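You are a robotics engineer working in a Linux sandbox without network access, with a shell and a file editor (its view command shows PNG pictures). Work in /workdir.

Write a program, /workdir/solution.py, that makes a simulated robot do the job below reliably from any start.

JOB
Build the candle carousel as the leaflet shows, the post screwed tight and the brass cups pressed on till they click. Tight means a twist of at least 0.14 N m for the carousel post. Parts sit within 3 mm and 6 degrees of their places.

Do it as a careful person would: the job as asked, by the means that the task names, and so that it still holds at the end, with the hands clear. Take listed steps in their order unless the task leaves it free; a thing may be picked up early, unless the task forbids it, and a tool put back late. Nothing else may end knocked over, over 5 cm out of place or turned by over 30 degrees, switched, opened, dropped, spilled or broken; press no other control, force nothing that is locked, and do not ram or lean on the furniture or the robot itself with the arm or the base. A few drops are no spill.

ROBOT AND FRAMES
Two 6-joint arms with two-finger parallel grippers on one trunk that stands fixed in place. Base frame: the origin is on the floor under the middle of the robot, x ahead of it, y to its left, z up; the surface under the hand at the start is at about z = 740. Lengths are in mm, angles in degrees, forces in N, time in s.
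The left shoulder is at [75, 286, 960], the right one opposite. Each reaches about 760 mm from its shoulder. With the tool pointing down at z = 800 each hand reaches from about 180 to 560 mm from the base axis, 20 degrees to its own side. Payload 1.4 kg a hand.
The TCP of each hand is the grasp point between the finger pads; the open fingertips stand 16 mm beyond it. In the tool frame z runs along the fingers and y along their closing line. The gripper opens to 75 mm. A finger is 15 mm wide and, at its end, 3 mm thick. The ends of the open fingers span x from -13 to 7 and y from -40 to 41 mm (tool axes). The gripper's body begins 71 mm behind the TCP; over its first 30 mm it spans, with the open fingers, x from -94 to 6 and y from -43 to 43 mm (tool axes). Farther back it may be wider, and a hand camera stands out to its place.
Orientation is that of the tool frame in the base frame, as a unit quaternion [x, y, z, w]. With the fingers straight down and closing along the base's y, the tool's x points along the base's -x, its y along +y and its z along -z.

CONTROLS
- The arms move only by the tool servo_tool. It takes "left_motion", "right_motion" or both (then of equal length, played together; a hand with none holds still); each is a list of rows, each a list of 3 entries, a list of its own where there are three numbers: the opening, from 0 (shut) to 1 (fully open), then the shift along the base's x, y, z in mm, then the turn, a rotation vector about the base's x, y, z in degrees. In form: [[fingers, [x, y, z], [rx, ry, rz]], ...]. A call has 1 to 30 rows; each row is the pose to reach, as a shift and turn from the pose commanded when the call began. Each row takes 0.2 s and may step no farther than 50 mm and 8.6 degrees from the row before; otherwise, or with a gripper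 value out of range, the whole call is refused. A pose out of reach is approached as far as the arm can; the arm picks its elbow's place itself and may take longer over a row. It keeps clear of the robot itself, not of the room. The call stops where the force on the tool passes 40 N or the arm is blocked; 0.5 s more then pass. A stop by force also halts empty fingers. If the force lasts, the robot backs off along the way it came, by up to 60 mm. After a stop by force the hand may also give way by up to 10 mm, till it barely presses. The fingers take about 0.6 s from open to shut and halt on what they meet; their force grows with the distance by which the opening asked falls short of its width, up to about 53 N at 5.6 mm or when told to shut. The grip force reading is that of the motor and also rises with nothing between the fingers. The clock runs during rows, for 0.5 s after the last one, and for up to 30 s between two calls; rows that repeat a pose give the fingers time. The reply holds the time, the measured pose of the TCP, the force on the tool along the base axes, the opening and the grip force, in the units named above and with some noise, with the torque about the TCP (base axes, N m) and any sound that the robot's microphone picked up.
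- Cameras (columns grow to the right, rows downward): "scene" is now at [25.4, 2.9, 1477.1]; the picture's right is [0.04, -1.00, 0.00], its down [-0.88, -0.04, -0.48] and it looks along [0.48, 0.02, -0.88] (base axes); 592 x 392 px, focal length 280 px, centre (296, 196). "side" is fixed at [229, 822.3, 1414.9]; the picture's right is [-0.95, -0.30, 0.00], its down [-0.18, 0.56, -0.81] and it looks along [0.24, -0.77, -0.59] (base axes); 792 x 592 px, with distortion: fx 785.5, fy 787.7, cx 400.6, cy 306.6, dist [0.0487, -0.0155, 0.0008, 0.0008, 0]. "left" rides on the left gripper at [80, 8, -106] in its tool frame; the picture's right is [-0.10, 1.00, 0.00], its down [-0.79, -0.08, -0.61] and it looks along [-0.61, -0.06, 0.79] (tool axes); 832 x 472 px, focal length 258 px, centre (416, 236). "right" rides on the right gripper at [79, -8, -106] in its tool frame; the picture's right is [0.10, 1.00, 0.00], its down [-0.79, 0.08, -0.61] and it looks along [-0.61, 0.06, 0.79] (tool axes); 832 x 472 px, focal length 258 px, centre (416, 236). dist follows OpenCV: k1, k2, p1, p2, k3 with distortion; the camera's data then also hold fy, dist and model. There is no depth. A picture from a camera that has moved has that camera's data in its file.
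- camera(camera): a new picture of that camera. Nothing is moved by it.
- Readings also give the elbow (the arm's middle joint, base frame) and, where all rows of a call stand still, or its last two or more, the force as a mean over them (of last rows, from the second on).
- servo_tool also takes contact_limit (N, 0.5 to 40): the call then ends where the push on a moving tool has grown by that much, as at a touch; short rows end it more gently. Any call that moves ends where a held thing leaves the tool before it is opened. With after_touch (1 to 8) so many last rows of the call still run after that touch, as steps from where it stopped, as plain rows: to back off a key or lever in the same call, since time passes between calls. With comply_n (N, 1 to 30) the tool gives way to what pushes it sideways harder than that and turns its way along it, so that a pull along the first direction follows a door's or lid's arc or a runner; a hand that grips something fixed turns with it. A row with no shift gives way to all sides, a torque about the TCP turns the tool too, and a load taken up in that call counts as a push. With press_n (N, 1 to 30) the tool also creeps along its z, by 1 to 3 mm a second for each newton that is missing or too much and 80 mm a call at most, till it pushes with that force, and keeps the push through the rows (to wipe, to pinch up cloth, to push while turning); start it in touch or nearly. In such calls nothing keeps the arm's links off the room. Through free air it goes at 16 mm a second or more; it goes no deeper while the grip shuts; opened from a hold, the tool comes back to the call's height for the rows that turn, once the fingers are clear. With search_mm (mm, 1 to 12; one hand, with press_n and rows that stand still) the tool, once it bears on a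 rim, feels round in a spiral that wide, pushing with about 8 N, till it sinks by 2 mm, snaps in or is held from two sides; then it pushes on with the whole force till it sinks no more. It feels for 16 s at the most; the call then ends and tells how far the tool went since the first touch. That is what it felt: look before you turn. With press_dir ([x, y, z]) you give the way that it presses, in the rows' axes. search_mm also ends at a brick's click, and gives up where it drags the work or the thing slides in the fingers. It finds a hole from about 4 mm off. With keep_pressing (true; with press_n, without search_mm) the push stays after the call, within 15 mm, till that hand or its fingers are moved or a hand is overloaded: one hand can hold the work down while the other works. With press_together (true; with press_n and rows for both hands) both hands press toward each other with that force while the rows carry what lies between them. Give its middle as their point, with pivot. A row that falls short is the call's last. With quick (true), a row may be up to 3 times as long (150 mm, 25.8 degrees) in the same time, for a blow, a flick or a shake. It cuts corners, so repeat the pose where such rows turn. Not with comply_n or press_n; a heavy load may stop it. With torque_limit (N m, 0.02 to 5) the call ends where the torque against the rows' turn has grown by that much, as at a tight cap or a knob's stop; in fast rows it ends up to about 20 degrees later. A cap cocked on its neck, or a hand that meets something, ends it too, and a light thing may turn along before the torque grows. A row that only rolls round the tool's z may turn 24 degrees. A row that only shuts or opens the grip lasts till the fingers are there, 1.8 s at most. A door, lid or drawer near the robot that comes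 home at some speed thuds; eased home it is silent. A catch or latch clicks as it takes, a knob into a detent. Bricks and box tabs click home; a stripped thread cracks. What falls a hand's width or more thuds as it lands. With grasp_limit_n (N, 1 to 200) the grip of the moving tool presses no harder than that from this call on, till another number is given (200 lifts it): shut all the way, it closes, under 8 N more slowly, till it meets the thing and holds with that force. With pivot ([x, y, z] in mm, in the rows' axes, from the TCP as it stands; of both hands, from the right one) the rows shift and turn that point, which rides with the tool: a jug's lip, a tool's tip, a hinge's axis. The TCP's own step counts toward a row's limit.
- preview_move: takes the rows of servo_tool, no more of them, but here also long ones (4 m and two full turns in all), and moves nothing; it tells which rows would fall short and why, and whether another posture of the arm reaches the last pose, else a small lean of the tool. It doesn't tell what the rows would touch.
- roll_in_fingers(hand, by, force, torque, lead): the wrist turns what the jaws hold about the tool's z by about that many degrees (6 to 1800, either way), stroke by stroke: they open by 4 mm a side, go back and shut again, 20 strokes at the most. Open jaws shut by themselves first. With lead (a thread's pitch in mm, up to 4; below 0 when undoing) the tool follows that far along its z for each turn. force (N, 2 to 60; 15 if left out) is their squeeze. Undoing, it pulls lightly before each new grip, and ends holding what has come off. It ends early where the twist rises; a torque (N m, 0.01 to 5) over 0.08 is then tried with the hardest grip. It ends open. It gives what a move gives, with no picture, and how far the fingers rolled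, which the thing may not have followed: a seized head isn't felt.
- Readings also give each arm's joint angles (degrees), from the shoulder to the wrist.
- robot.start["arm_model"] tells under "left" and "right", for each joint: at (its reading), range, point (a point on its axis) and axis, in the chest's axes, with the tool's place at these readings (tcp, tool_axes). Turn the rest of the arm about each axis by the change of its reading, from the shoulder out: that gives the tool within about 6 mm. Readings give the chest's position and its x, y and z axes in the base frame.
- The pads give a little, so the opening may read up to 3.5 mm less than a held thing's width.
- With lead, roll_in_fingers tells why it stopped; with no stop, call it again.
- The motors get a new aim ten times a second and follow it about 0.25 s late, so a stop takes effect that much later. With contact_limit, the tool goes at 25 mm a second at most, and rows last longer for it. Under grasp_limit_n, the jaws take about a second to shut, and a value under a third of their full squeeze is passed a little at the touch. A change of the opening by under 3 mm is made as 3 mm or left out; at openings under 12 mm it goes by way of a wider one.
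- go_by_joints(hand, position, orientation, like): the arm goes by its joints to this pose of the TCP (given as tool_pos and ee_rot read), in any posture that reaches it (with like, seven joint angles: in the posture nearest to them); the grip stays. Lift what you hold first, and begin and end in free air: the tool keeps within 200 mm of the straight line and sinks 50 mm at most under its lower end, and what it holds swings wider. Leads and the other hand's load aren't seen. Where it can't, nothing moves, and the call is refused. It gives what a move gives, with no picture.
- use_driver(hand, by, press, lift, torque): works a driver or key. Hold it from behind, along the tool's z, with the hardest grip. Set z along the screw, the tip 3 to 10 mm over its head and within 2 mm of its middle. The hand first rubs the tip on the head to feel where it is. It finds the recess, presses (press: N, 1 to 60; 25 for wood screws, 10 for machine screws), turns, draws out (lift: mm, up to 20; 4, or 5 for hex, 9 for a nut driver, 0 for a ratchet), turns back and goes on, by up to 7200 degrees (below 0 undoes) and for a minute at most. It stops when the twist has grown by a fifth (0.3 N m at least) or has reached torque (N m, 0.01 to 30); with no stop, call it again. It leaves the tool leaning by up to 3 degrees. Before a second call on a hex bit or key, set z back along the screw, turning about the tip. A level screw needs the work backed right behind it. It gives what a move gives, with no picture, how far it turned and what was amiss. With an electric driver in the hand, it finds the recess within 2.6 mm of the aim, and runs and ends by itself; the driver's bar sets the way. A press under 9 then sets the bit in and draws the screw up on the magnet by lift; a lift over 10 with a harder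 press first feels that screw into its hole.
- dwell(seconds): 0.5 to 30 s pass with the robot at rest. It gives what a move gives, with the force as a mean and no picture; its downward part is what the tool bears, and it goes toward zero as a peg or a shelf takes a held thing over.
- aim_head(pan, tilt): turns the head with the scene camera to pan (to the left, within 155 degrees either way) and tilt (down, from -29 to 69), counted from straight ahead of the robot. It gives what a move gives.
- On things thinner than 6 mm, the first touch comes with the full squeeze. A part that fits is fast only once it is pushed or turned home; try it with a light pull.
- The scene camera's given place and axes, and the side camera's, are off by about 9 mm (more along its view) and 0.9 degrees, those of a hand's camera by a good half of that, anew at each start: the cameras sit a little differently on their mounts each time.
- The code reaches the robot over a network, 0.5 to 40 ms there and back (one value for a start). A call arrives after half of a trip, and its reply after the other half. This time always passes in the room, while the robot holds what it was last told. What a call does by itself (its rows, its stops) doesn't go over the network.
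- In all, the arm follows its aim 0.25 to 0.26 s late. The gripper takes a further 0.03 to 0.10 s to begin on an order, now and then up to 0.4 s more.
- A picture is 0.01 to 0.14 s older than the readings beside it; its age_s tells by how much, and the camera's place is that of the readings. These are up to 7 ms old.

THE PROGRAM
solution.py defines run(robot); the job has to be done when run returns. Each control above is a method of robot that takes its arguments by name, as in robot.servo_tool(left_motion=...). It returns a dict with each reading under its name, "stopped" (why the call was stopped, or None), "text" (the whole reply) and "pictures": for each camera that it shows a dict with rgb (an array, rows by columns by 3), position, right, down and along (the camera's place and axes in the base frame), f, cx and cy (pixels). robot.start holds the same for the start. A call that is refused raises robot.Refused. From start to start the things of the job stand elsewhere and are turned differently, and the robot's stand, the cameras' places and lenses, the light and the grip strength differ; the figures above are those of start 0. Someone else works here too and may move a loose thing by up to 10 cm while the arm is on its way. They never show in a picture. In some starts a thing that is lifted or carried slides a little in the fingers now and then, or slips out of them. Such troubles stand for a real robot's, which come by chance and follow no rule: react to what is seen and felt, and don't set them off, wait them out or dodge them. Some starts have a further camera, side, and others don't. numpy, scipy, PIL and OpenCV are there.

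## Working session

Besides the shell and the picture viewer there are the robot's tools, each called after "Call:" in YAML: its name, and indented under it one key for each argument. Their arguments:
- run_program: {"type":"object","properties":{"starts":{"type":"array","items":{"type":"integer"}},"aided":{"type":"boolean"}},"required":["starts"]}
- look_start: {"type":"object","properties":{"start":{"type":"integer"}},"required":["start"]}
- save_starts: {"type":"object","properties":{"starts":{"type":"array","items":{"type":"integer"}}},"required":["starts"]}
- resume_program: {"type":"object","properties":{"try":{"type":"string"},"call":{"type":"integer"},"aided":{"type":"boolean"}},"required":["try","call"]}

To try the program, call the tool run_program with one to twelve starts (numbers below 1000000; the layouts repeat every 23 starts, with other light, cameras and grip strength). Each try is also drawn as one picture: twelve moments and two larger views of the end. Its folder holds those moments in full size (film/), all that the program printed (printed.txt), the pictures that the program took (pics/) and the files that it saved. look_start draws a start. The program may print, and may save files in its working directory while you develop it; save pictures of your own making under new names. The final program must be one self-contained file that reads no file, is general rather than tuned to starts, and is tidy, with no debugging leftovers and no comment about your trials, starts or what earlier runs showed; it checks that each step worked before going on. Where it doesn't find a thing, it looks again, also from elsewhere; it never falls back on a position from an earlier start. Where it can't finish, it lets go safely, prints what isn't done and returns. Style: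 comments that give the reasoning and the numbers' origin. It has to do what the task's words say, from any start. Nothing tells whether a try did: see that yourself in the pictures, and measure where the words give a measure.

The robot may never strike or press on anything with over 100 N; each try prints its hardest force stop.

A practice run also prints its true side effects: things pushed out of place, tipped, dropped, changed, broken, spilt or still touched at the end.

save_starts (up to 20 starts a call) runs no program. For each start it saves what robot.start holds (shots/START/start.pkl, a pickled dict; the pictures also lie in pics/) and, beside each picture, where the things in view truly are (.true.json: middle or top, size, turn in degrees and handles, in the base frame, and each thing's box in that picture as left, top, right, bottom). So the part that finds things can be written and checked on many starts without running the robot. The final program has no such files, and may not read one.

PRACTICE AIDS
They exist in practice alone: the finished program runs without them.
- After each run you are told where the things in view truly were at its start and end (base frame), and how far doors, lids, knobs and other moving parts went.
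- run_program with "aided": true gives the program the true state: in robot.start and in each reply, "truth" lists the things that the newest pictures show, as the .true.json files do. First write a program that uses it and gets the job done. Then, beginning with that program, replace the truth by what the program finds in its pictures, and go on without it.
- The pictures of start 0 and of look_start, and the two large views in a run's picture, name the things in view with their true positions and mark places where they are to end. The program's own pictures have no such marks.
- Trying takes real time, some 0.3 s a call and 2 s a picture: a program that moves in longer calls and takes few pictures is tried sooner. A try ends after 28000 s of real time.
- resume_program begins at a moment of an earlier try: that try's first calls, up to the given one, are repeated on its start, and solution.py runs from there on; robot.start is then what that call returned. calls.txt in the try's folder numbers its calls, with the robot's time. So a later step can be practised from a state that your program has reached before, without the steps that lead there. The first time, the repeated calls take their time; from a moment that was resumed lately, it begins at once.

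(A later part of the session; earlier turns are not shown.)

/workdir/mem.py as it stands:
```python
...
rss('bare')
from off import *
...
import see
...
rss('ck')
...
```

```bash
cd /workdir && cat src/i_bench.py
```

```text
# ---------------------------------------------------------------------------------------------
# Looking over the table and moving about it
# ---------------------------------------------------------------------------------------------

# TCP, yaw and pitch from which the left camera sees its half of the table and the middle, each
# place from several sides. The right arm mirrors them.
TABLE_VIEWS = [((260, 380, 965), 0, -8), ((260, 170, 965), 0, -8), ((290, 20, 945), -70, 0),
               ((470, 100, 940), -25, 10), ((500, 330, 940), 0, 10), ((430, 400, 940), -80, 0),
               ((380, 100, 940), 55, 0)]
PARKED = ((230, 430, 980), 25, 5)


def view_posture(arm, view):
    position, yaw, pitch = view
    pose = tool_pose(np.multiply(position, [1, arm.side, 1]), yaw * arm.side, pitch)
    return bent(inverse(arm.side, pose)[0])


def views_of(arm, point, count, height=935):
    """Postures, as unlike each other as can be, in which the camera sees a point well."""
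    poses = []
    for yaw, pitch, roll, across, up in itertools.product(
            range(-120, 121, 20), (0, 15, 30), (-25, 0, 25), (-0.6, 0, 0.6), (0.25, 0.5)):
        pose = tool_pose([0, 0, height], yaw, pitch, roll)
        eye = pose @ arm.mount
        ray = unit(eye[:3, :3] @ [across, -up, 1])
        pose[:2, 3] = point[:2] - (eye[:3, 3] + ray * (TABLE + 20 - eye[2, 3]) / ray[2])[:2]
        if ray[2] < -0.6 and 270 < pose[0, 3] < 560 and pose[1, 3] * arm.side > -150:
            poses.append(pose)
    postures, slack = inverse(arm.side, np.reshape(poses, (-1, 4, 4)))
    postures, weight = postures[slack > 8], np.array([1, 1, 1, 1, 1, 0.4])
    if len(postures) <= count:
        return list(postures)
    chosen = [np.abs((postures - postures.mean(0)) * weight).sum(1).argmax()]
    while len(chosen) < count:
        chosen.append(norm((postures[:, None] - postures[chosen]) * weight).min(1).argmax())
    return sorted(postures[chosen], key=lambda posture: -posture[5])


def cover(shot, shape, poses):
    """For each pose, how well a shape covers its colour in a picture, from -1 to 1."""
    def share(points):
        uv = shot.project(ride(poses, points))
        seen = sample(shot.hidden, uv) == 0
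        return (shot.colour(shape.colour, uv) * seen).sum(1) / (seen.sum(1) + 1)

    return share(shape.core) - share(shape.halo)


def best_overlap(shot, shape, poses):
    return poses[cover(shot, shape, poses).argmax()]


def hang(arm, part):
    """How far the fingers, or the part in them, reach below the TCP."""
    lowest = apply(arm.pose @ part.held, part.shape.corners)[:, 2].min() if part else np.inf
    return max(16, arm.pose[2, 3] - lowest)


ROTOR = ("hub", "vane")


class Bench:
    """The two arms, and what is known of the table."""

    def __init__(self, robot):
        self.arms = [Arm(robot, name) for name in ("left", "right")]
        self.base = shift([0, 0, TABLE])
        self.clutter, self.bare = np.zeros((0, 3)), None
        self.parts = []
        self.fallen = set()  # the kinds of which a part may have fallen
        self.busy = list(self.arms)  # those that are not parked

    def built(self, name=None):
        return [p for p in self.parts if p.seat and name in (None, p.kind.name)]

    def loose(self, name):
        return [p for p in self.parts if not p.seat and p.kind.name == name]

    def held(self):
        return [arm.load for arm in self.arms if arm.load]

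    def free_seats(self, name):
        bearer, homes = FITS[name][:2]
        taken = [(part.seat.bearer, part.seat.number) for part in self.built(name)]
        return [Seat(self, name, b, k) for b in (self.built(bearer) if bearer else [None])
                for k in range(len(homes)) if (b, k) not in taken]

    def ways(self, name):
        return list(itertools.product(self.arms, GRASPS[name]))

    def room(self, *without, rotor=False):
        without += tuple(self.held())
        return Room(self.clutter, self.base, [p for p in self.parts if p not in without], rotor)

    def on(self, bearer):
        return bearer.pose if bearer else self.base

    def set_base(self, pose):
        self.base = pose
        for part in sorted(self.built(), key=lambda part: list(KINDS).index(part.kind.name)):
            part.pose = self.on(part.seat.bearer) @ part.home

    def park(self, arm):
        if arm in self.busy:
            self.go(arm, view_posture(arm, PARKED), over=170)
            self.busy.remove(arm)
            arm.rest(always=True)

    def go(self, arm, posture, over=95):
        load = arm.load and apply(arm.load.held, arm.load.shape.skin[:150])
        stopped = arm.follow(route(arm, posture, self.room(), load, over))
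        if stopped:
            raise Trouble(f"the {arm.name} arm was stopped on its way: {stopped}")
        arm.rest(always=norm(gap(arm.aim, arm.reading)[:2]) > 10)

    def travel(self, arm, posture, over=95):
        """Only one arm at a time is over the table, so they never meet."""
        for other in self.arms:
            if other is not arm:
                self.park(other)
        if arm not in self.busy:
            self.busy.append(arm)
        self.go(arm, posture, over)

    def pictures(self, arm, postures):
        shots = []
        for posture in postures:
            lowest = TABLE + (229 if self.built("hub") else 170) + hang(arm, arm.load)
            self.travel(arm, raised(arm, posture, lowest)[-1], over=170)
            shots.append(arm.look())
            if arm.load:
                shots[-1].hidden[shots[-1].mask(arm.load.shape, arm.pose @ arm.load.held, 12) > 0] = 1
        return shots

    def overview(self, arm, round_):
        """One hand's pictures of the table, each round from somewhat different places."""
        aside = np.array([*polar(min(15 * round_, 45), 137 * round_), 0])
        return self.pictures(arm, [view_posture(arm, (position + aside, yaw, pitch))
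                                   for position, yaw, pitch in TABLE_VIEWS])

    def first_look(self, round_):
        """Calibrates both arms and surveys the table."""
        shots = []
        for arm in self.arms:
            arm.errors, arm.mounts = Arm.TYPICAL, []
            own = self.overview(arm, round_)
            find_mount(arm, own)
            shots += [arm.place(shot) for shot in own]
            shots += self.pictures(arm, views_of(arm, spot_base(shots)[:3, 3], 5 + round_ % 3))
        self.base = calibrate(self.arms, shots)
        self.survey(shots, round_)

    def overviews(self, round_):
        return [shot for arm in sorted(self.arms, key=lambda arm: arm not in self.busy)
                for shot in self.overview(arm, round_)]

    def look_again(self, round_):
        shots = self.overviews(round_)
        self.find_base(shots)
        self.survey(shots, round_)

    def survey(self, shots, round_):
        """Takes stock; if a part is missing, once more with pictures from elsewhere added."""
        self.take_stock(shots)
        if len(self.parts) < sum(kind.count for kind in KINDS.values()):
            self.take_stock(shots + self.overviews(round_ + 4))

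    def group(self, bearer=None):
        """The base, or a part on it, with all that it bears; the rotor turns by itself.

        Of a vane only the bar counts, since the play of its slot moves the blade by millimetres.
        """
        others = [(VANE.sunk(13, 27) if part.shape is VANE else part.showing,
                   inv(self.on(bearer)) @ part.pose) for part in self.built()
                  if (part.seat.bearer is bearer if bearer else part.kind.name not in ROTOR)]
        if bearer:
            return Group(SLOTTED_HUB if bearer.shape is HUB else bearer.shape, others)
        taken = [cup.seat.number for cup in self.built("cup")]
        return Group(BASE, others + [(PIN, shift([*pin, 20])) for k, pin in enumerate(PINS)
                                     if k not in taken])

    def find_base(self, shots):
        """Finds the base with all that is built on it, wherever it has been put."""
        spot = spot_base(shots)
        middle = spot[:3, 3] + 20 * Z
        shots = sorted((s for s in shots if s.sees(s.project([middle]))[0]),
                       key=lambda s: norm(s.eye[:3, 3] - middle))[:5]
        group = self.group()
        spot = Fit(shots, RIM, spot, [20, 20, 0.5, 0.1, 0.1, 0.1], (16, 11, 7, 5, 3)).pose
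        turns = np.arange(-180, 180, 2)
        poses = np.array([spot @ turn((heading(self.base[:, 0]) + a) * Z) for a in turns])
        # Of turns that look alike, the least is taken.
        merit = sum(cover(shot, shape, poses @ at) for shot in shots for shape, at in group.others)
        fit = Fit(shots, group, poses[(merit - np.abs(turns) / 180 * len(shots) / 2).argmax()],
                  [5, 5, 0.5, 0.1, 0.1, 4])
        if fit.share < 0.35:
            raise Trouble("the base is not in sight")
        self.set_base(fit.pose)
        for hub in self.built("hub"):
            group = self.group(hub)
            poses = np.array([hub.pose @ turn(a * Z) for a in turns])
            merit = sum(cover(shot, shape, poses @ at) for shot in shots for shape, at in group.others)
            start = poses[(merit - np.abs(turns) / 180 * len(shots) / 2).argmax()]
            start = start if group.others else best_turn(shots, SLOTTED_HUB, start, 60)
            pose = Fit(shots, group, start, [1, 1, 1, 1, 1, 4]).pose
            hub.home = inv(hub.seat.bearer.pose) @ pose
            self.set_base(self.base)

    def take_stock(self, shots):
        """Finds all loose parts and everything that is in the way."""
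        survey = Survey(shots)
        for part in self.built():
            # Empty seats score under -0.3; a part in the rotor's shade may score as low as -0.1.
            bearer, least = part.seat.bearer, 0 if part.kind.name in ROTOR else -0.45
            if (bearer and not bearer.seat or survey.presence(part.shape, part.pose) < least
                    or survey.askew(part.shape, part.pose) is not part.pose):
                print(f"a {part.kind.name} has left its seat")
                part.seat = None
                self.fallen.add(part.kind.name)
        old, self.parts = self.parts, self.built() + self.held()
        for name, kind in KINDS.items():
            missing = kind.count - sum(part.kind is kind for part in self.parts)
            found = survey.find(kind, self.base, [part.pose for part in self.built(name)],
                                [seat.pose for seat in self.free_seats(name)],
                                name in self.fallen) if missing else []
            for pose in found[:missing]:
                self.parts.append(Part(kind, pose))
                for other in old:
                    if other.kind is kind and overlap(kind, pose, other.pose):
                        self.parts[-1].failures = other.failures
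        self.clutter, self.bare = map_clutter(shots, [(BASE, self.base)] + [
            (p.shape, p.pose) for p in self.parts if p not in self.held()])
```

```bash
cd /workdir && cat src/j_handle.py
```

```text
# ---------------------------------------------------------------------------------------------
# Taking and putting
# ---------------------------------------------------------------------------------------------

def spun_like(kind, pose, other):
    """A round part's pose, turned about its own axis to match another."""
    return pose @ turn(heading((inv(pose) @ other)[:, 0]) * Z) if kind.round else pose


def rack_follows(part, low, high):
    """Whether the wood round a lifted part has kept its place in the picture, not on the table."""
    def wood(shot, view):
        seen = shot.hidden + shot.mask(part.shape, shot.tool @ part.held, 4) == 0
        layers = np.dstack([np.maximum(shot.colour("brown"), shot.colour("beech")), seen])
        return view.flat(layers, TABLE + 20, part.pose[:2, 3] - 60, (120, 120), 1)

    maps = np.array([wood(low, low), wood(high, low), wood(high, high)])
    follows, stays = (np.abs(maps[1:] - maps[0])[..., 0] * maps[..., 1].min(0)).sum((1, 2))
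    return follows < 0.7 * stays


class Hands(Bench):
    def hover(self, arm, tool, wanted):
        """The posture that far out from a tool pose, or as far as the arm has reach and room."""
        tools = np.array([lifted(tool, d) for d in np.arange(0, wanted + 1, 5.0)])
        postures, slack = arm.solve(tools)
        free = self.room().behind_fingers(arm, postures, arm.opening)
        good = (slack > 1) & (free > min(free[0], 8) - 3)
        return postures[max(np.argmin(np.r_[good, False]) - 1, 0)]

    def in_front(self, shot, part):
        """Where other parts hide a part in a picture."""
        def depths(other):
            return apply(inv(shot.eye) @ other.pose, other.shape.corners)[:, 2]

        return sum((shot.mask(other.shape, other.pose, 3) for other in self.parts
                    if depths(other).max() > 20 and depths(other).mean() < depths(part).mean() - 15),
                   np.zeros_like(shot.hidden))

    def sight(self, shot, part, wide):
        """Updates a loose part's pose from a close picture; a `wide` search also finds it if it
        has been nudged or has tipped over."""
        kind, covered = part.kind, [self.in_front(shot, part)]

        def fit_from(start, spread, reaches):
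            lean = 0.3 if kind.round and abs(start[2, 2]) > 0.98 else 4
            return Fit([shot], part.showing, start, [spread, spread, 1.5, lean, lean, spread + 1],
                       reaches, covered=covered)

        fit = fit_from(part.pose, 3, (6, 4, 3, 2))
        if fit.count < 25:
            return  # it is hidden from here, so what was seen before has to do
        if fit.share < (0.9 if wide else 0.6):
            about = apply(part.pose, part.shape.middle)
            tipped = [kind.resting(up, heading(part.pose[:, 0]), about[:2])
                      for up, _ in kind.rests[:min(kind.usual, 2)]
                      if wide and angle_between(up, part.pose[2, :3]) > 20]
            nudges = np.array([twist([x, y, 0, 0, 0, yaw], about) for x in range(-15, 16, 3)
                               for y in range(-15, 16, 3) for yaw in range(-16, 17, 4)])
            for pose, margin in zip([part.pose, *tipped], (0, 0.1, 0.1)):
                other = fit_from(best_overlap(shot, part.shape, nudges @ pose), 6, (8, 5, 3, 2, 2))
                fit = other if other.share > fit.share + margin else fit
        if fit.share < 0.45:
            self.fallen |= {kind.name} if kind.round else set()
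            raise Trouble(f"a {kind.name} is not where it was")
        part.pose = right_way_round(kind, [shot], fit.pose)

    def take(self, leg):
        """Picks a part up; returns False if it lies so differently that a new plan is needed."""
        arm, part, grasp = leg.arm, leg.part, leg.grasp
        before, tool = part.pose, inv(part.pose) @ leg.take

        def as_planned(wide):
            self.sight(arm.look(), part, wide)
            part.pose = spun_like(part.kind, part.pose, before)
            change = norm(gap(part.pose @ tool, leg.take).reshape(2, 3))
            return (change < (15 if wide else 25)).all() and arm.solve(part.pose @ tool)[1] > -2

        def check_free(goal, within):
            if norm(gap(goal, arm.pose)[:3]) > within:
                raise Trouble(f"something keeps the fingers from a {part.kind.name}")

        arm.opening = grasp.opening
        self.travel(arm, bent(self.hover(arm, leg.take, 75)))
        if not as_planned(True):
            return False
        arm.follow([self.hover(arm, part.pose @ tool, 60)])
        arm.move(lifted(part.pose @ tool, 14), contact_limit=20)
        if not as_planned(False):
            self.back_out(arm)
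            return False
        arm.settle(lifted(part.pose @ tool, 14), (1.5, 1.5, 4))
        check_free(lifted(part.pose @ tool, 14), 9)
        if not arm.lean(gap(part.pose @ tool, arm.pose)[:3], rows=5, contact_limit=20):
            arm.settle(part.pose @ tool, (1.2, 1.2, 1.5))
        check_free(part.pose @ tool, 6)
        arm.grip(0, 15 if grasp.loose else 30)
        if abs(arm.width - grasp.width) > 4 + 2 * grasp.loose or arm.width < 1:
            raise Trouble(f"the fingers closed to {arm.width:.1f} mm on a {part.kind.name}")
        # The pads centre the part and square it; only what lies along them stays as it was.
        offset = gap(inv(arm.pose) @ part.pose, inv(tool), apply(tool, PAD))
        part.held = twist(offset * [1, 0, 1, 0, 1, 0], PAD) @ grasp.squaring @ inv(tool)
        part.gripped = part.hung = part.held
        arm.load, arm.load_width, part.choice = part, arm.width, leg.choice
        self.lift(leg)
        return True

    def lift(self, leg):
        """A part may wedge in its rack and take it along; then both are put back."""
        arm, start, lead = leg.arm, leg.arm.pose, leg.arm.lead
        if not leg.part.kind.in_rack(leg.part.pose):
            arm.move(shift(30 * Z) @ start)
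            return
        shots = []
        for step in (22, 16):
            arm.move(shift(step * Z) @ arm.pose)
            shots.append(arm.look())
        if rack_follows(leg.part, *shots):
            arm.follow(arm.solve(straight(arm.pose, start))[0] + lead, 0.15)
            self.let_go(leg)
            raise Trouble(f"the rack came along with a {leg.part.kind.name}")

    def feel_held(self, shot, part, sunk=-1, loose=False):
        """Updates how the part lies in the fingers, in which it may have slid.

        One picture hardly tells how far away it is. So each fit starts anew from how it was
        gripped, and errors along the line of sight don't add up. Once its foot is out of sight,
        the fit starts from how it hung before that.
        """
        prior, shape = shot.tool @ (part.hung if sunk > 0 else part.gripped), part.shape.sunk(sunk)
        fit = Fit([shot], shape, prior, [0.8, 0.5, 0.8, 0.7, 2, 0.7], (5, 3, 2, 2),
                  shot.tool @ part.held, shot.tool)
        if fit.share < 0.7:
            slips = [twist([x, 0, z, 0, pitch, 0], PAD) for x in range(-6, 7, 2)
                     for z in range(-4, 11, 2) for pitch in range(-24, 25, 4)]
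            if loose:
                slips += [turn([roll, pitch, yaw], PAD) for roll in range(-30, 31, 6)
                          for pitch in range(-24, 25, 4) for yaw in range(-16, 17, 4)]
            slid = best_overlap(shot, shape, shot.tool @ np.array(slips) @ part.held)
            spread = [3, 2, 4, 12, 8, 8] if loose else [3, 0.5, 4, 1, 6, 1]
            other = max((Fit([shot], shape, prior, spread, start=start, axes=shot.tool)
                         for start in (slid, fit.pose)), key=lambda fit: fit.share)
            if other.share > fit.share + 0.12:
                fit, part.gripped = other, inv(shot.tool) @ other.pose
        part.held = inv(shot.tool) @ fit.pose
        if sunk <= 0:
            part.hung = part.held

    def find_seat(self, shot, bearer, wide):
        """Updates the base and the part that bears a seat."""
        load = shot.arm.load
        held = (shot.mask(load.shape, shot.tool @ load.held, 1) if load
                else np.zeros(shot.hidden.shape, np.uint8))
        rotor = sum(shot.mask(p.shape, p.pose, 2) for p in self.built("hub") + self.built("vane"))
        fit = Fit([shot], self.group(), self.base, [2, 2, 2, 0.3, 0.3, 1], (4, 3, 2),
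                  covered=[held + rotor])
        if wide or fit.share < 0.62:
            fit = max(fit, Fit([shot], self.group(), self.base, [5, 5, 3, 0.5, 0.5, 3],
                               (16, 11, 7, 4, 3, 2), covered=[held + rotor]),
                      key=lambda fit: fit.share)
        if fit.count > 40:  # a hand that leans over the rotor doesn't have the base in view
            if fit.share < 0.4:
                raise Trouble("the base is not where it was")
            self.set_base(fit.pose)
        if bearer:
            # The hub spins on its spindle, and rocks on it by about 3 degrees.
            spins = bearer.shape is HUB
            spread = [2, 2, 1.5, 2, 2, 5] if spins else [0.7, 0.7, 0.5, 0.5, 0.5, 0.1]
            prior = spun_like(bearer.kind, bearer.seat.pose, bearer.pose)
            fits = [Fit([shot], self.group(bearer), start, spread, (5, 3, 2), covered=[held])
                    for start in [prior] + spins * [best_turn([shot], SLOTTED_HUB, prior, 60)]]
            fit = max(fits, key=lambda fit: fit.share)
            if fit.share < 0.35 and fit.count > 20:  # the hub may hide all of the post
                raise Trouble(f"the {bearer.kind.name} is not where it was")
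            bearer.home = inv(self.on(bearer.seat.bearer)) @ fit.pose
            self.set_base(self.base)

    def target(self, leg, height):
        """The tool pose in which the held part is that far above its goal."""
        part = leg.part
        goal = leg.seat.pose if leg.seat else leg.goal
        return shift(height * Z) @ spun_like(part.kind, goal, leg.put @ part.held) @ inv(part.held)

    def miss(self, leg):
        """How far the held part is from its home."""
        return (leg.arm.pose @ leg.part.held - leg.seat.pose)[:3, 3]

    def observe(self, leg, wide=False):
        """A new picture of part and seat; returns how far the part is from its home."""
        shot = leg.arm.look()
        sunk = leg.seat.hides - (shot.tool @ leg.part.held - leg.seat.pose)[2, 3]
        self.feel_held(shot, leg.part, sunk + 1 if sunk > 2 and leg.seat.hides > 0 else -1)
        self.find_seat(shot, leg.seat.bearer, wide)
        return self.miss(leg)

    def let_go(self, leg):
        arm = leg.arm
        arm.grip(min(leg.grasp.width + 10, 75))
        self.back_out(arm)

    def back_out(self, arm, distance=40):
        start = arm.pose
        arm.move(arm.tool(self.hover(arm, start, distance)), 0.3)
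        if norm(gap(arm.pose, start)[:3]) > 15:
            arm.rest()

    def set_down(self, leg):
        arm, part = leg.arm, leg.part
        self.travel(arm, self.hover(arm, self.target(leg, 0), 35))
        self.feel_held(arm.look(), part)
        arm.move(self.target(leg, 10))
        lead = arm.lead
        arm.lean(gap(self.target(leg, -7), arm.pose)[2] * Z, rows=6)
        arm.relax(lead)
        part.pose = shift((arm.pose @ part.held - leg.goal)[:3, 3] * [1, 1, 0]) @ leg.rest
        self.let_go(leg)

    def slide_in(self, leg, miss, aside):
        """Lowers the part onto its seat and nudges it till it is in; returns whether it is.

        Friction makes a move miss by about a mm, which is more than the chamfers forgive. So
        the part may land on the rim, and is then slid towards the hole, barely pushing. The hub
        would spin away under a sliding vane, so that is lifted and put down anew instead.
        """
        arm, seat = leg.arm, leg.seat
        lag = gap(arm.aim, arm.reading)[:3]
        free_lag = lag[2]
        way, down = np.r_[aside - miss[:2], 0], (miss[2] - seat.depth + 2.5) * Z
        arm.lean(way - down / 3, way - down)
        pushed_at = np.inf
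        for step in range(8):
            miss = self.miss(leg)
            if step % 3 == 2 or miss[2] < seat.inside or seat.spins:
                miss = self.observe(leg)
            if miss[2] < seat.inside:
                return True
            deepest_lag = free_lag - (13 if miss[2] > seat.depth + 4 else 7)
            if miss[2] > seat.depth + 1:  # still in the air, held up by the joints' friction
                lag[2] = np.clip(gap(arm.aim, arm.reading)[2], deepest_lag, lag[2])
            push = gap(arm.aim, arm.reading)[:3] - lag
            way = np.r_[aside - miss[:2] + polar(0.8 * (step > 2), 137 * step), 0]
            if miss[2] < min(seat.depth - 3.2, pushed_at - 0.7):
                pushed_at = miss[2]
                arm.lean(-5 * Z - push * [0.5, 0.5, 1])
                continue
            pushed_at = np.inf
            if miss[2] > seat.depth + 1 and lag[2] > deepest_lag and norm(way) < 1.5:
                arm.lean(0.6 * way - 3 * Z)
            elif seat.spins:
                arm.lean(12 * Z + 0.6 * way, 0.6 * way - np.clip(2.5 + push[2], -2, 3) * Z)
            else:
                # It takes a lead of 1.5 mm to break the friction of the joints and the rim.
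                ahead = max(push @ unit(way), 0) * (step > 0) + norm(way) / 2 + 1.5
                arm.lean(min(ahead, 8) * unit(way) - 2 * Z - push)
        return self.miss(leg)[2] < seat.inside and self.observe(leg)[2] < seat.inside

    def approach(self, leg):
        """Brings the held part over its seat; returns whether it still lies in the fingers as
        planned. If it has slid up, the fingertips might land on the base before it is home."""
        arm, part = leg.arm, leg.part
        self.travel(arm, bent(self.hover(arm, self.target(leg, 0), leg.seat.depth + 35)))
        self.observe(leg, True)
        slid = gap(part.held, leg.held, apply(inv(leg.held), PAD))
        return norm(slid[:3]) < 3 and norm(slid[3:]) < 10

    def insert(self, leg):
        """Brings the held part home in its seat, and stops pushing.

        What the pictures leave open lies along the line of sight. If the part comes to rest on
        the rim, the height that it seems to have there tells by how much they are off.
        """
        arm, seat = leg.arm, leg.seat
        farther = seat.bias
        for spread in np.copysign(1.3, seat.bias) * np.array([0, 0, 1, -1, 2, -2]):
            arm.move(self.target(leg, seat.depth + 8), 0.3)
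            miss = self.observe(leg)
            lead, snaps = arm.lead, arm.snaps
            sight = (seat.pose - arm.pose @ arm.mount)[:3, 3]
            sight /= norm(sight[:2])
            aside = (farther + spread) * sight[:2]
            home = self.slide_in(leg, miss, aside) and self.press(leg, lead, snaps)
            above = self.miss(leg)[2] - seat.depth
            arm.relax(lead)
            # A cup may snap on as late as this, and lifting it then would lift the base.
            if home or leg.part.shape is CUP and arm.snaps > snaps:
                return
            if 0.7 < above < 3.5:
                farther = max(above / sight[2], -3)
            arm.lean((seat.depth + 20 - self.miss(leg)[2]) * Z, rows=5)
            self.observe(leg, True)
        raise Trouble(f"a {leg.part.kind.name} does not go into its seat")

    def press(self, leg, lead, snaps):
        """Pushes a part home; a cup straight down, harder and harder till it snaps."""
        arm = leg.arm
        if leg.part.kind.name != "cup":
            for _ in range(3):
                left = self.miss(leg)[2]
                if left < 2 or arm.lean(-min(left + 1, 6) * Z):
                    break
            return self.miss(leg)[2] < 3.5
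        arm.grip(0)
        floating, foot = arm.posture + lead, (arm.pose @ leg.part.held)[:3, 3]
        for newtons in range(12, 45, 4):
            stopped = arm.follow([floating + arm.spring(-newtons * Z, foot, arm.posture)], 0.3)
            if stopped == "out of reach" and arm.snaps == snaps:
                stopped = arm.lean(-6 * Z)
            if stopped or arm.snaps > snaps:
                break
        return arm.snaps > snaps
```

```bash
cd /workdir && cat src/k_job.py; cat dev.py stub.py build.py mem.py
```

```text
# ---------------------------------------------------------------------------------------------
# The job
# ---------------------------------------------------------------------------------------------

PATIENCE = 36  # steps without a further part built in; a step that goes wrong counts thrice


class Builder(Hands):
    def __init__(self, robot):
        super().__init__(robot)
        self.refused = robot.Refused
        self.tight = self.shifted = False
        self.last = None  # the part that was carried last

    def hemmed_in(self, vane):
        """Whether the finished rotor would be in the way of lifting a loose vane."""
        apart = norm(apply(vane.pose, VANE.corners)[:, :2] - self.base[:2, 3]).min()
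        room = self.room(vane, rotor=True)
        return apart < 124 or apart < 260 and stances(
            self.ways("vane"), vane.kind, [vane.pose], room)[0].min() > 2.5

    def plan(self, name):
        """The cheapest next carry; parts are only set down on the way if that is much easier."""
        seats = self.free_seats(name) if name == self.due() else []
        parts = self.held() or self.loose(name)
        if not parts:
            raise Trouble(f"no loose {name} is in sight")
        groups = [parts]
        if name == "vane" and not self.built("vane") and len(parts) > 1:
            groups.insert(0, [vane for vane in parts if self.hemmed_in(vane)])
        for group in filter(None, groups):
            direct = group is parts or len(group) == 1
            leg = min((Leg(self, part, seats, False, direct) for part in group),
                      key=lambda leg: leg.cost)
            # The nearest parts go first, which makes room for setting down the others.
            for part in sorted(group, key=lambda part: part.failures.sum() * 100
                               + part.pose[0, 3] * (part is not self.last)):
                if leg.cost > 4.5:
                    leg = min(leg, Leg(self, part, seats, True, direct), key=lambda leg: leg.cost)
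                if leg.cost < 16:
                    break
            if np.isfinite(leg.cost):
                return leg
        return self.make_room(parts)

    def make_room(self, parts):
        """For parts that find no way to a seat: a carry that takes one of them to a better place,
        or else takes away its nearest loose neighbour."""
        def apart(other):
            return min(norm(other.pose[:2, 3] - part.pose[:2, 3]) for part in parts)

        for other in sorted((p for p in self.parts if not p.seat and p is not self.last), key=apart):
            if apart(other) < 160 and not self.held():
                leg = Leg(self, other, [], True)
                if np.isfinite(leg.cost):
                    return leg
        raise Trouble(f"no hand can bring a {parts[0].kind.name} to its seat")

    def rotor_turn(self):
        """By how much to turn the rotor so that a free slot is easy to reach; 0 if one is."""
        hub, room = self.built("hub")[0], self.room(*self.built("vane"))
        ways = [(arm, grasp) for arm, grasp in self.ways("vane") if grasp.awkward < 5]
        angles = np.arange(-180, 180, 10)
        poses = [hub.pose @ turn(a * Z) @ seat.home for a in angles for seat in self.free_seats("vane")]
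        costs = stances(ways, KINDS["vane"], poses, room, push=5)[0]
        costs = (costs + [grasp.awkward for _, grasp in ways]).reshape(len(angles), -1)
        # The rotor doesn't stop exactly, so the angles next to the chosen one have to do as well.
        safe = np.minimum(ndimage.maximum_filter1d(costs, 3, axis=0, mode="wrap"), costs + 4).min(1)
        best = (safe + np.abs(angles) / 60).argmin()
        return angles[best] * (costs[angles == 0].min() > safe[best] + Leg.EFFORT)

    def turn_rotor(self, angle):
        """Turns the rotor as far that way as a hand can, with a vane between its open fingers."""
        hub, room = self.built("hub")[0], self.room(*self.built("vane"))
        # The fingers go 5 mm, or 10 degrees, before they touch the bar.
        turns = np.array([turn(np.sign(angle) * a * Z) for a in range(0, abs(angle) + 11, 5)])
        options = []
        for arm, vane, grasp in itertools.product(self.arms, self.built("vane"), GRASPS["vane"][:12]):
            costs = stance_costs(arm, hub.pose @ turns @ vane.seat.home @ grasp.pose, grasp, room)
            count = np.argmax(np.r_[costs, np.inf] > 1.5)
            options.append((count - grasp.cost - grasp.awkward / 8, count, arm, vane, grasp))
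        _, count, arm, vane, grasp = max(options, key=lambda option: option[0])
        if count < 4:
            return False
        arm.opening = grasp.opening
        self.travel(arm, self.hover(arm, vane.pose @ grasp.pose, 50))
        for height in (18, 2):
            self.find_seat(arm.look(), hub, True)
            arm.move(shift(height * Z) @ vane.pose @ grasp.pose, 0.3)
        tools = shift(2 * Z) @ hub.pose @ turns[:count] @ vane.seat.home @ grasp.pose
        arm.follow(arm.solve(tools)[0], 0.3)
        hub.home = hub.home @ turns[count - 3]
        self.set_base(self.base)
        self.back_out(arm)
        self.find_seat(arm.look(), hub, True)
        return True

    def base_place(self, middle):
        """A free place from which the base's seats are neither too near nor too far.

        Setting it down misses by up to 8 mm, and the base has to stay within 50 mm of its place.
        """
        wanted = np.clip(np.clip(middle[0], 330, 430) - middle[0], -33, 33)
        things = np.vstack([self.clutter] + [apply(part.pose, part.shape.skin)
                                             for part in self.parts if not part.seat])
        places = middle + box(wanted * np.array([1, 0.75, 0.5]), (0, -12, 12), (0,))
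        return next((place for place in places
                     if abs(wanted) > 25 and norm((things - place)[:, :2]).min() > 110), middle)

    def shift_base(self, arm, way):
        """With open fingers round the post: lifts the base a little and sets it down aside."""
        lead, start = arm.lead, arm.pose
        arm.grip(0, 40)
        arm.lean(18 * Z, rows=5)  # its weight of 4 N and the joints' friction take half of this
        goal = shift(way + (arm.pose - start)[2, 3] * Z) @ start
        arm.move(goal, 0.15)
        arm.settle(goal, (2, 2, 6))
        arm.follow([arm.solve(shift(way - 5 * Z) @ start)[0] + lead], 0.15)
        arm.relax(lead)
        arm.grip(45)
        self.set_base(shift((arm.pose - start)[:3, 3] * [1, 1, 0]) @ self.base)
        self.find_seat(arm.look(), None, True)

    def screw(self, post):
        """Turns the post home, stroke by stroke."""
        spins = np.array([turn(a * Z) for a in range(180, -181, -4)])
        room, options = self.room(post), []
        for arm, grasp in itertools.product(self.arms, GRASPS["post"][2:8]):
            tools = shift(post.pose[:3, 3]) @ spins @ grasp.pose
            postures, slack = arm.solve(tools)
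            good = ((slack > 5) & (arm.solve(lifted(tools, 35))[1] > 0)
                    & (room.clearance(arm, postures, 45) > 10))
            runs, count = ndimage.label(good)
            options += [((runs == k).sum() - 10 * grasp.cost + postures[runs == k, 2].min() / 10,
                         arm, tools[runs == k]) for k in range(1, count + 1)]
        if not options:
            raise Trouble("no hand can turn the post")
        _, arm, tools = max(options, key=lambda option: option[0])
        first, place = post.pose[:3, 3].copy(), self.base_place(self.base[:3, 3])

        def arc(sink=0.0, back=0.0):
            """A stroke round the post; `back` of what the base has drifted is undone on the way."""
            drift = post.pose[:3, 3] - first
            return arm.solve(np.array([shift(drift * [1 - b, 1 - b, 1] - sink * Z) @ tool for b, tool
                                       in zip(np.linspace(0, back, len(tools)), tools)]))[0]

        def thread_left():
            shot = arm.look()
            self.find_seat(shot, None, True)
            fit = Fit([shot], POST, post.pose, [0.5, 0.5, 3, 0.5, 0.5, 1], (5, 3, 2))
            post.home = shift((inv(self.base) @ fit.pose)[2, 3] * Z)
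            self.set_base(self.base)
            return post.home[2, 3] - 20

        arm.opening = 45
        self.travel(arm, self.hover(arm, tools[0], 60))
        thread_left()
        arm.move(arm.tool(arc()[0]))
        left = thread_left()
        for _ in range(30):
            arm.settle(arm.tool(arc()[0]), (1, 1, 3))
            lead = arm.lead
            arm.grip(0, 40)
            # Pushing down keeps the base from sliding or turning along.
            stroke = arc(1, 0.5)
            stroke += arm.spring(-12 * Z, post.pose[:3, 3], stroke)
            arm.follow(stroke[:1], 0.3)
            stopped = arm.follow(stroke, 1.0 if left > 1.3 else 0.6, torque_limit=0.25)
            arm.relax(lead)
            arm.grip(45)
            arm.follow(arc()[:np.abs(arc() - arm.posture).sum(1).argmin() + 1][::-1])
            left = thread_left()
            if stopped and "torque" in stopped and left < 0.8:
                post.home = post.seat.home = shift(20 * Z)
                self.set_base(self.base)
                way = (place - self.base[:3, 3]) * [1, 1, 0]
                self.tight = self.shifted or norm(way) < 15
                if not self.tight:  # one more stroke follows, to be sure that it has stayed tight
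                    self.shifted = True
                    arm.follow(arc()[:len(tools) // 2])
                    self.shift_base(arm, way)
                arm.opening = 75
                return self.back_out(arm, 60)
        raise Trouble("the post does not get tight")

    def carry(self, leg):
        """One carry. If it goes wrong, that way of holding the part counts as worse from now on."""
        arm, part, blame = leg.arm, leg.part, 3
        self.last, fallen = part, self.fallen.copy()
        try:
            if not arm.load and not self.take(leg):
                blame = 1
                return
            self.fallen.add(part.kind.name)
            if leg.grasp.loose:  # the part may have turned in the fingers
                self.feel_held(arm.look(), part, loose=True)
                leg = self.plan(part.kind.name)
            if leg.seat and not self.approach(leg):
                leg = self.plan(part.kind.name)
                if leg.seat:
                    self.approach(leg)
            if not leg.seat:
                self.set_down(leg)
            elif not self.install(leg):
                return
            blame, self.fallen = 0, fallen
        finally:
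            part.failures[leg.choice] += blame

    def install(self, leg):
        arm, part = leg.arm, leg.part
        self.insert(leg)
        part.seat, part.home = leg.seat, leg.seat.home
        if part.kind.name == "vane":
            part.home = part.home @ DROOP
        if part.kind.name == "hub":
            part.home = inv(leg.seat.bearer.pose) @ spun_like(part.kind, leg.seat.pose,
                                                              arm.pose @ part.held)
        self.set_base(self.base)
        self.let_go(leg)
        return self.check(arm.look(), part)

    def check(self, shot, part):
        """Whether a part that has been let go sits at its home; if not, it counts as loose."""
        self.find_seat(shot, part.seat.bearer, False)
        fit = Fit([shot], part.showing, part.pose, [0.5, 0.5, 4, 2, 2, 2], (6, 4, 3, 2))
        off = gap(fit.pose, part.pose)
        if fit.share > 0.35 and off[2] < 2.8 and norm(off[3:5]) < 7:
            return True
        part.seat, part.pose = None, fit.pose
        if fit.share < 0.6:
            raise Trouble(f"a {part.kind.name} is not in its seat")
        return False

    def retreat(self):
        """Stops pushing, frees fingers that hold no part, and rises out of whatever is near."""
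        for arm in self.busy if self.parts else []:
            arm.relax(0)
            if not arm.load and arm.opening == 0:
                arm.grip(min(arm.width + 12, 75))
            self.back_out(arm, 30)

    def due(self):
        """The kind of part whose turn it is; None if all are built in."""
        return next((name for name, kind in KINDS.items() if len(self.built(name)) < kind.count),
                    None)

    def step(self):
        if self.held():
            return self.carry(self.plan(self.held()[0].kind.name))
        if self.built("post") and not self.tight:
            return self.screw(self.built("post")[0])
        if self.due() == "vane" and self.built("vane"):
            angle = self.rotor_turn()
            if angle and self.turn_rotor(angle):
                return None
        return self.carry(self.plan(self.due()))

    def build(self):
        """Works till a last look confirms that all is built, or till it gets no further."""
        troubles, most, idle, sure = 0, 0, 0, False
        while idle < PATIENCE:
            try:
                if not sure:
                    self.retreat()
                    if self.bare is None:
                        self.first_look(troubles)
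                    else:
                        self.look_again(troubles)
                    if not self.due():
                        return
                self.step()
                sure = bool(self.due())
            except (Trouble, self.refused) as trouble:
                print("Trouble:", trouble)
                troubles, idle, sure = troubles + 1, idle + 2, False
            most, idle = (len(self.built()), 0) if len(self.built()) > most else (most, idle + 1)

    def stand_back(self):
        """Sets down what is still held, and takes both hands away."""
        for arm in sorted(self.arms, key=lambda arm: not arm.load):
            try:
                if arm.load:
                    self.retreat()
                    self.set_down(Leg(self, arm.load, [], True))
                self.park(arm)
            except (Trouble, self.refused) as trouble:
                print("Trouble:", trouble)


def run(robot):
    builder = Builder(robot)
    try:
        builder.build()
    finally:
        builder.stand_back()
    lacking = [f"{kind.count - len(builder.built(name))} x {name}" for name, kind in KINDS.items()
               if len(builder.built(name)) < kind.count] + ["tightening the post"] * (not builder.tight)
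    print("Not done: " + ", ".join(lacking) if lacking else "The carousel is built.")
"development only: recording, checkpoints, overlays"
import pickle,os,sys,time,numpy as np,cv2,main
np.set_printoptions(precision=1,suppress=True,linewidth=190)
class Rec:
    def __init__(s,robot,n=0): s.r=robot; s.start=robot.start; s.Refused=robot.Refused; s.n=n; s.log=[]; s.shots=[]; s.marks={}
    def __getattr__(s,name):
        if name.startswith('_'): raise AttributeError(name)
        def call(**k):
            r=getattr(s.r,name)(**k); s.n+=1; s.log.append((s.n,name,k,{a:b for a,b in r.items() if a!='pictures'})); return r
        return call
R=None
def install(robot,n=0):
    global R; R=Rec(robot,n); look=main.Arm.look; init=main.Fit.__init__
    def look2(a):
        s=look(a); s.rec=dict(n=R.n,arm=a.name,eye=s.eye,tool=s.tool,width=s.width,f=s.f,centre=s.centre,fits=[],tag=sys._getframe(1).f_code.co_name); R.shots.append(s.rec); return s
    def init2(f,shots,shape,prior,*a,**k):
        init(f,shots,shape,prior,*a,**k)
        if len(shots)==1 and hasattr(shots[0],'rec') and shots[0].rec['tag']!='pictures':
            name=[n for n,v in vars(main).items() if isinstance(v,main.Shape) and v.pieces is getattr(shape,'first',shape).pieces and v.mouths is getattr(shape,'first',shape).mouths]; shots[0].rec['fits'].append(dict(shape=name[0] if name else '?',pose=f.pose,prior=prior,share=f.share,count=f.count,doubt=f.doubt))
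    main.Arm.look=look2; main.Fit.__init__=init2; return R
class P(pickle.Pickler):
    def persistent_id(s,o):
        if isinstance(o,Rec): return ('robot',)
        if R and o is R.Refused: return ('none',)
        if isinstance(o,main.Kind): return ('kind',o.name)
        if isinstance(o,main.Shape): return ('shape',[n for n,v in vars(main).items() if v is o][0])
        if isinstance(o,main.Shot): return ('none',)
class U(pickle.Unpickler):
    def persistent_load(s,p): return R if p[0]=='robot' else main.KINDS[p[1]] if p[0]=='kind' else getattr(main,p[1]) if p[0]=='shape' else None
def mark(job,label=''):
    for a in job.arms: a.reply={k:v for k,v in a.reply.items() if k!='pictures'}
    with open(f'ck_{R.n}.pkl','wb') as f: P(f).dump(job)
    R.marks[R.n]=label
def load(path):
    j=U(open(path,'rb')).load(); j.__dict__.setdefault('last',None); j.__dict__.setdefault('shifted',j.__dict__.get('slid',False)); [a.__dict__.setdefault('adrift',False) for a in j.arms]; [p.seat.__dict__.setdefault('bias',0) for p in j.parts if p.seat]; j.__dict__.setdefault('fallen',set()); j.refused=R.Refused if R else None
    for p in j.parts:
        if len(p.failures)!=2*len(main.GRASPS[p.kind.name]): p.failures=np.zeros(2*len(main.GRASPS[p.kind.name]))
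    c=j.clutter; tall=c[c[:,2]>740+86]; pts=np.vstack([main.apply(p.pose,p.shape.skin) for p in j.parts if p.kind.name in('vane','candle') and not p.seat]+[np.zeros((1,3))])
    bad=tall[main.cKDTree(pts[:,:2]).query(tall[:,:2])[0]<20]
    if len(bad) and int(path.split('runs/')[1][:3])<36: j.clutter=c[~((main.cKDTree(bad[:,:2]).query(c[:,:2])[0]<1)&(c[:,2]>741))]
    return j
def save(): pickle.dump(dict(log=R.log,shots=R.shots,marks=R.marks),open('dev.pkl','wb'))
def begin(robot,cls):
    "a fresh job, or the checkpoint named in /workdir/resume.txt if this is a resumed try"
    if robot.start.get('clock',0)>0 or 'left_tool_pos' not in robot.start:
        def off(line):
            d,n=line.split(); j=load(f'/workdir/runs/{d}/ck_{n}.pkl'); S=robot.start
            if 'left_tool_pos' in S: return sum(main.norm(a.reading[:3,3]-S[a.name+'_tool_pos']) for a in j.arms)
            return min(main.norm((a.reading@a.given_mount)[:3,3]-S['pictures'][a.name]['position']) for a in j.arms if a.name in S['pictures'])
        d,n=min(open('/workdir/resume.txt').read().strip().split('\n'),key=off).split()
        install(robot,int(n)); job=load(f'/workdir/runs/{d}/ck_{n}.pkl'); job.__class__=cls; print('resumed',d,n); return job,True
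    return cls(install(robot)),False
def trace(*a):
    with open('trace.txt','a') as f: print(*a,file=f)
class Stop(Exception): pass
class J(main.Builder):
  def miss(s,leg):
    m=super().miss(leg); t='%.1f,%.1f,%.1f'%tuple(m[:3]); s.tr.append(t+"'"*(sys._getframe(1).f_code.co_name=='observe')); return m
  def slide_in(s,*a):
    s.tr.append('['); r=super().slide_in(*a); s.tr.append(']'); return r
  def due(s):
    n=super().due()
    if os.path.exists('/workdir/only.txt'):
      n=next(iter([k for k in open('/workdir/only.txt').read().split() if len(s.built(k))<main.KINDS[k].count]),None if s.tight else 'tree')
    return n
  def go(s,arm,posture,over=95):
    D=s.__dict__.setdefault('dropped',[]); want=open('/workdir/drop.txt').read().split() if os.path.exists('/workdir/drop.txt') else []
    p=arm.load
    if p and D.count(p.kind.name)<want.count(p.kind.name) and main.norm(arm.tool(posture)[:2,3]-s.base[:2,3])<150 and sys._getframe(2).f_code.co_name=='insert' and not getattr(p,'fell',0):
      p.fell=1; D.append(p.kind.name); path=main.route(arm,posture,s.room(),main.apply(p.held,p.shape.skin[:150]),over)
      k=int(len(path)*np.random.default_rng(R.n+int(s.base[0,3]*10)).uniform(.2,.7)); arm.follow(path[:k]); arm.load=None; arm.opening=arm.width+6; arm.follow(path[k:k+20]); raise main.Trouble('TEST drop of a '+p.kind.name)
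    return super().go(arm,posture,over)
  def press(s,leg,*a):
    n=R.n; r=super().press(leg,*a); s.tr+=['P%d%s%d'%(R.n-n,' ' if r else '! ',leg.arm.force[2])]*(R.n>n); return r
  def check(s,shot,part):
    p=part.pose
    try: return super().check(shot,part)
    finally: f=shot.rec['fits'][-1]; s.tr.append('chk %s %.2f%s'%(main.gap(f['pose'],f['prior'])[2:5],f['share'],'' if part.seat else ' LOOSE'))
  def turn_rotor(s,a):
    h=s.built('hub')[0]; p=h.pose; r=super().turn_rotor(a); s.tr.append('turn %d %s got %.0f'%(a,r,main.gap(h.pose,p)[5])); return r
  def retreat(s):
    if not getattr(s,'skip',0): super().retreat()
  def look_again(s,r):
    if r>int(open('/workdir/cap.txt').read()): mark(s); raise Stop
    if not s.__dict__.pop('skip',0): super().look_again(r)
  def take(s,leg):
    try: r=super().take(leg); s.tr+=[] if r else ['REPLAN']; return r
    finally: s.tr.append('w%.1f'%leg.arm.width)
  def step(s):
    mark(s)
    if os.path.exists('/workdir/stop.txt') and eval(open('/workdir/stop.txt').read()): raise Stop
    s.tr=[]; s.t0=time.time(); n=R.n
    try: super().step()
    except Exception as t: s.tr.append('TROUBLE %s'%t); raise
    finally: trace(n,*s.tr)
  def carry(s,leg):
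    s.tr+=[leg.part.kind.name,leg.arm.name[0],leg.choice%len(main.GRASPS[leg.part.kind.name]),'%s%.1f %.0fs'%('=' if leg.seat else '>',leg.cost,time.time()-s.t0)]; super().carry(leg)
  def screw(s,post):
    b=s.base; super().screw(post); s.tr+=['screw',main.gap(s.base,b)[[0,1,5]]]
  def take_stock(s,shots):
    super().take_stock(shots); trace(R.n,'stock',s.base[:2,3],*['%s%d'%(n[:2],len(s.loose(n))) for n in main.KINDS],[(p.kind.name,round(main.tilt(p.pose))) for p in s.parts if p.kind.round and main.tilt(p.pose)>10])
def go(robot,until=None):
    import traceback
    job,resumed=begin(robot,J)
    try:
        job.skip=resumed; job.build(); mark(job); job.stand_back(); print('built',[len(job.built(k)) for k in main.KINDS])
    except Stop: print('stopped',[len(job.built(k)) for k in main.KINDS])
    except Exception: print(traceback.format_exc()[-700:])
    finally: save()
import sys; sys.path.insert(0,'/workdir')
import dev
def run(robot): dev.go(robot)
import glob,sys
src=''.join(open(f).read() for f in sorted(glob.glob('/workdir/src/*.py')))
open('/workdir/main.py','w').write(src)
import resource,sys,time
rss('bare')
from off import *
rss('import')
import see
D=see.opened(45,55); j=ck(45,55,50); own=[s for s in D['shots'] if s['n']<=50]; del D
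rss('ck')
shots=[see.shot(s) for s in own]; rss('shots %d'%len(shots))
spot_base(shots); rss('spot')
s=Survey(shots); rss('survey'); del s
j.parts=[]; j.take_stock(shots); rss('stock %d'%len(j.parts))
print([len(s.maps) for s in shots])
del shots; rss('freed')
l=j.plan('post'); rss('plan')
l=Leg(j,j.loose('vane')[0],[],True); rss('plan vane')
```

```bash
cd /workdir && export OMP_NUM_THREADS=1 OPENBLAS_NUM_THREADS=1 && python build.py && python mem.py; cat off.py ed.py see.py ts.py lg.py; df -h /workdir | tail -1; free -m
```

```text
bare 10 peak 10 t 0
import 93 peak 93 t 1
ck 123 peak 167 t 1
shots 24 146 peak 167 t 2
spot 239 peak 239 t 3
survey 375 peak 375 t 12
stock 11 388 peak 514 t 38
[9, 9, 10, 9, 9, 9, 9, 10, 9, 10, 9, 9, 10, 10, 9, 10, 9, 10, 10, 9, 10, 9, 9, 10]
freed 388 peak 514 t 38
plan 388 peak 514 t 41
plan vane 388 peak 514 t 51
"development only: offline look at checkpoints"
import dev,main,numpy as np,glob,time
from main import *
def ck(run,k,n):
    j=dev.load(f'/workdir/runs/{int(run):03d}_start{k}/ck_{n}.pkl'); j.__class__=main.Builder; return j
def desc(p):
    up=p[2,:3]; return '(%.0f,%.0f,%.0f) yaw %.0f up %s'%(*p[:3,3],heading(p[:,0]),np.round(up,1))
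def plot(j,extra=(),path='v/a.png',scale=1.3):
    "top view: x up, y left"
    W,H=int(1300*scale),int(640*scale); im=np.full((H,W,3),60,np.uint8); f=lambda p:np.int32(np.c_[(650-np.atleast_2d(p)[:,1])*scale,(780-np.atleast_2d(p)[:,0])*scale])
    if j.bare is not None:
        for q in f(CORNER+CELL*np.argwhere(j.bare)): cv2.circle(im,tuple(q),3,(110,90,70),-1)
    c=j.clutter[j.clutter[:,2].argsort()]
    for p,q in zip(c,f(c)): v=int(min(255,90+(p[2]-740)*1.5)); cv2.circle(im,tuple(q),3,(v,v,v),-1)
    cv2.circle(im,tuple(f(j.base[:3,3])[0]),int(100*scale),(40,70,120),-1)
    col=dict(post=(120,170,220),tree=(0,200,0),cup=(0,220,255),candle=(0,0,255),hub=(60,60,220),vane=(170,230,250))
    def sh(shape,pose,c,t=-1):
        for pc in shape.pieces:
            h=cv2.convexHull(f(apply(pose,pc))); cv2.fillConvexPoly(im,h,c) if t<0 else cv2.polylines(im,[h],True,c,t)
    for p in j.parts: sh(p.shape,p.pose,col[p.kind.name])
    for shape,pose,c in extra: sh(shape,pose,c,1)
    if path: cv2.imwrite(path,im)
    return im
def first(k):
    "the newest first-look checkpoint of a layout"
    f=sorted(g for g in glob.glob(f'/workdir/runs/*_start{k}/ck_50.pkl'))[-1]; j=dev.load(f); j.__class__=main.Builder
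    for a in j.arms: a.reading=forward(a.side,view_posture(a,PARKED))
    return j
"development only: small editing helpers"
def sub(f,a,b):
    f='/workdir/src/'+f.removesuffix('.py')+'.py'; s=open(f).read(); assert s.count(a)==1,(f,a,s.count(a)); open(f,'w').write(s.replace(a,b))
def between(f,a,b,new):
    f='/workdir/src/'+f.removesuffix('.py')+'.py'; s=open(f).read(); assert s.count(a)==1,(f,a,s.count(a)); i=s.index(a); j=s.index(b,i+1) if b else len(s); open(f,'w').write(s[:i]+new+s[j:])
"development only: python see.py RUN START n1 n2 .. -> v/a.png with overlays; no numbers lists the shots"
import sys,glob,pickle,os,cv2,numpy as np,main,vw
np.set_printoptions(precision=1,suppress=True,linewidth=190)
def opened(run,k):
    d=f'/workdir/runs/{int(run):03d}_start{k}'; D=pickle.load(open(d+'/dev.pkl','rb')); F=sorted(glob.glob(d+'/pics/*.png'),key=lambda f:int(os.path.basename(f).split('_')[0]))
    for s,f in zip(D['shots'][::-1],F[::-1]): s['file']=f
    D['by']={s['n']:s for s in D['shots']}; return D
def shot(s):
    S=main.Shot(dict(rgb=np.ascontiguousarray(cv2.imread(s['file'])[...,::-1]),f=s['f'],cx=s['centre'][0]+.5,cy=s['centre'][1]+.5),s['eye']); S.tool=s['tool']; S.width=s['width']; S.hidden=S.mask(main.gripper(S.width),S.tool,2); return S
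def draw(S,fits,half=(110,90),z=2,at=None):
    c=np.int32(S.project(main.apply(S.tool,[0,0,12]) if at is None else at)); x0=int(np.clip(c[0]-half[0],0,832-2*half[0])); y0=int(np.clip(c[1]-half[1],0,472-2*half[1]))
    im=cv2.resize(np.ascontiguousarray(S.raw[y0:y0+2*half[1],x0:x0+2*half[0],::-1]),None,fx=z,fy=z,interpolation=cv2.INTER_CUBIC); im=np.uint8(255*(im/255)**.75)
    for shape,pose in fits:
        e=main.find_edges(S,shape,pose,2); uv=S.project(main.apply(pose,e[0]))
        for p,q,w in zip(uv,e[2],e[3]): cv2.circle(im,tuple(np.int32((p-[x0,y0]+.5)*z)),0,(0,255,0) if w>.2 and main.norm(p-q)<1.1 else (255,0,255),-1)
    return im
if __name__=='__main__':
    o=dict(a.split('=') for a in sys.argv[1:] if '=' in a); A=[a for a in sys.argv[1:] if '=' not in a]; ims=[]; lab=[]
    if len(A)==2:
        for s in opened(*A)['shots']:
            if s['tag']!='pictures': print(s['n'],s['arm'][0],s['tag'],*['%s %.2f/%d %s'%(f['shape'],f['share'],f['count'],main.gap(f['pose'],f['prior'])) for f in s['fits']])
        sys.exit()
    k=A[1]
    for a in A[2:]:
        if ':' in a: k,a=a.split(':')
        s=opened(A[0],k)['by'][int(a)]; last={f['shape']:f for f in s['fits']}; h=int(o.get('h',90))
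        ims.append(draw(shot(s),[] if 'raw' in o else [(getattr(main,n),f['pose']) for n,f in last.items() if n!='?'],(min(int(h*1.2),416),min(h,236)),float(o.get('z',2)))); lab.append(f'{k}:{a}')
    vw.montage(ims,int(o.get('c',3)),'v/a.png',lab)
"development only: short trace: python ts.py RUN START.. ; shows only what is out of the ordinary"
import sys,re
for k in sys.argv[2:]:
    out=[]
    for l in open(f'runs/{int(sys.argv[1]):03d}_start{k}/trace.txt'):
        w=l.split(); tries=l.count('[ ')-('screw' in l or 'chk [ ' in l)*l.count('chk [ ') ; tries=len(re.findall(r' \[ -?\d+\.\d,',l))
        if w[1] in('stock',): out.append('%s:stock%s'%(w[0],''.join(re.findall(r" [a-z]{2}[1-9]|\(.*?\)",l)))); continue
        if w[1] in('screw','turn','TROUBLE'): out.append(w[0]+':'+re.sub(r'\s+',' ',' '.join(w[1:]))[:60]) if w[1]!='turn' or abs(float(w[2])-float(w[-1]))>15 else 0; continue
        t=re.search('TROUBLE (.*)|LOOSE|REPLAN',l); n=len(re.findall(r"\d,-?\d+\.\d(?: |$|')",l))
        if t or tries>1 or int(w[3])>=(48 if w[1]=='vane' else 19): out.append('%s:%s%s%s%s%s%s'%(w[0],w[1][:2],w[2],w[3],w[4][0],'x%d'%tries if tries>1 else '',' !'+(t.group(1) or t.group(0))[:40] if t else ''))
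    print(k,' | '.join(out))
"development only: python lg.py RUN START from to"
import sys,see,numpy as np,main
D=see.opened(*sys.argv[1:3]); a,b=map(int,sys.argv[3:5])
for n,name,k,r in D['log']:
    if a<=n<=b and name!='camera':
        h=k.get('hand') or ('left' if 'left_motion' in k else 'right'); rows=k.get(h+'_motion'); extra=[l for l in r['text'].split('\n') if not l.startswith(('left_','right_','left j','right j','clock','chest','head'))]
        print(n,h[0],name[:5] if not rows else '%dx o%.0f %s'%(len(rows),rows[-1][0]*75,np.array(rows[-1][1])),{x:v for x,v in k.items() if 'motion' not in x and x not in('press_dir','hand')} or '','t%.1f'%r['clock'],np.array(r[h+'_tool_pos']),'F',np.array(r[h+'_contact_force']),'Mz',r[h+'_moment'][2],'w',r[h+'_gripper_width'],' | '.join(extra)[:int(sys.argv[5]) if len(sys.argv)>5 else 200])
/dev/vda        252G  4.9G   77G   6% /
               total        used        free      shared  buff/cache   available
Mem:            3984         357        3315          13         553        3627
Swap:              0           0           0
```

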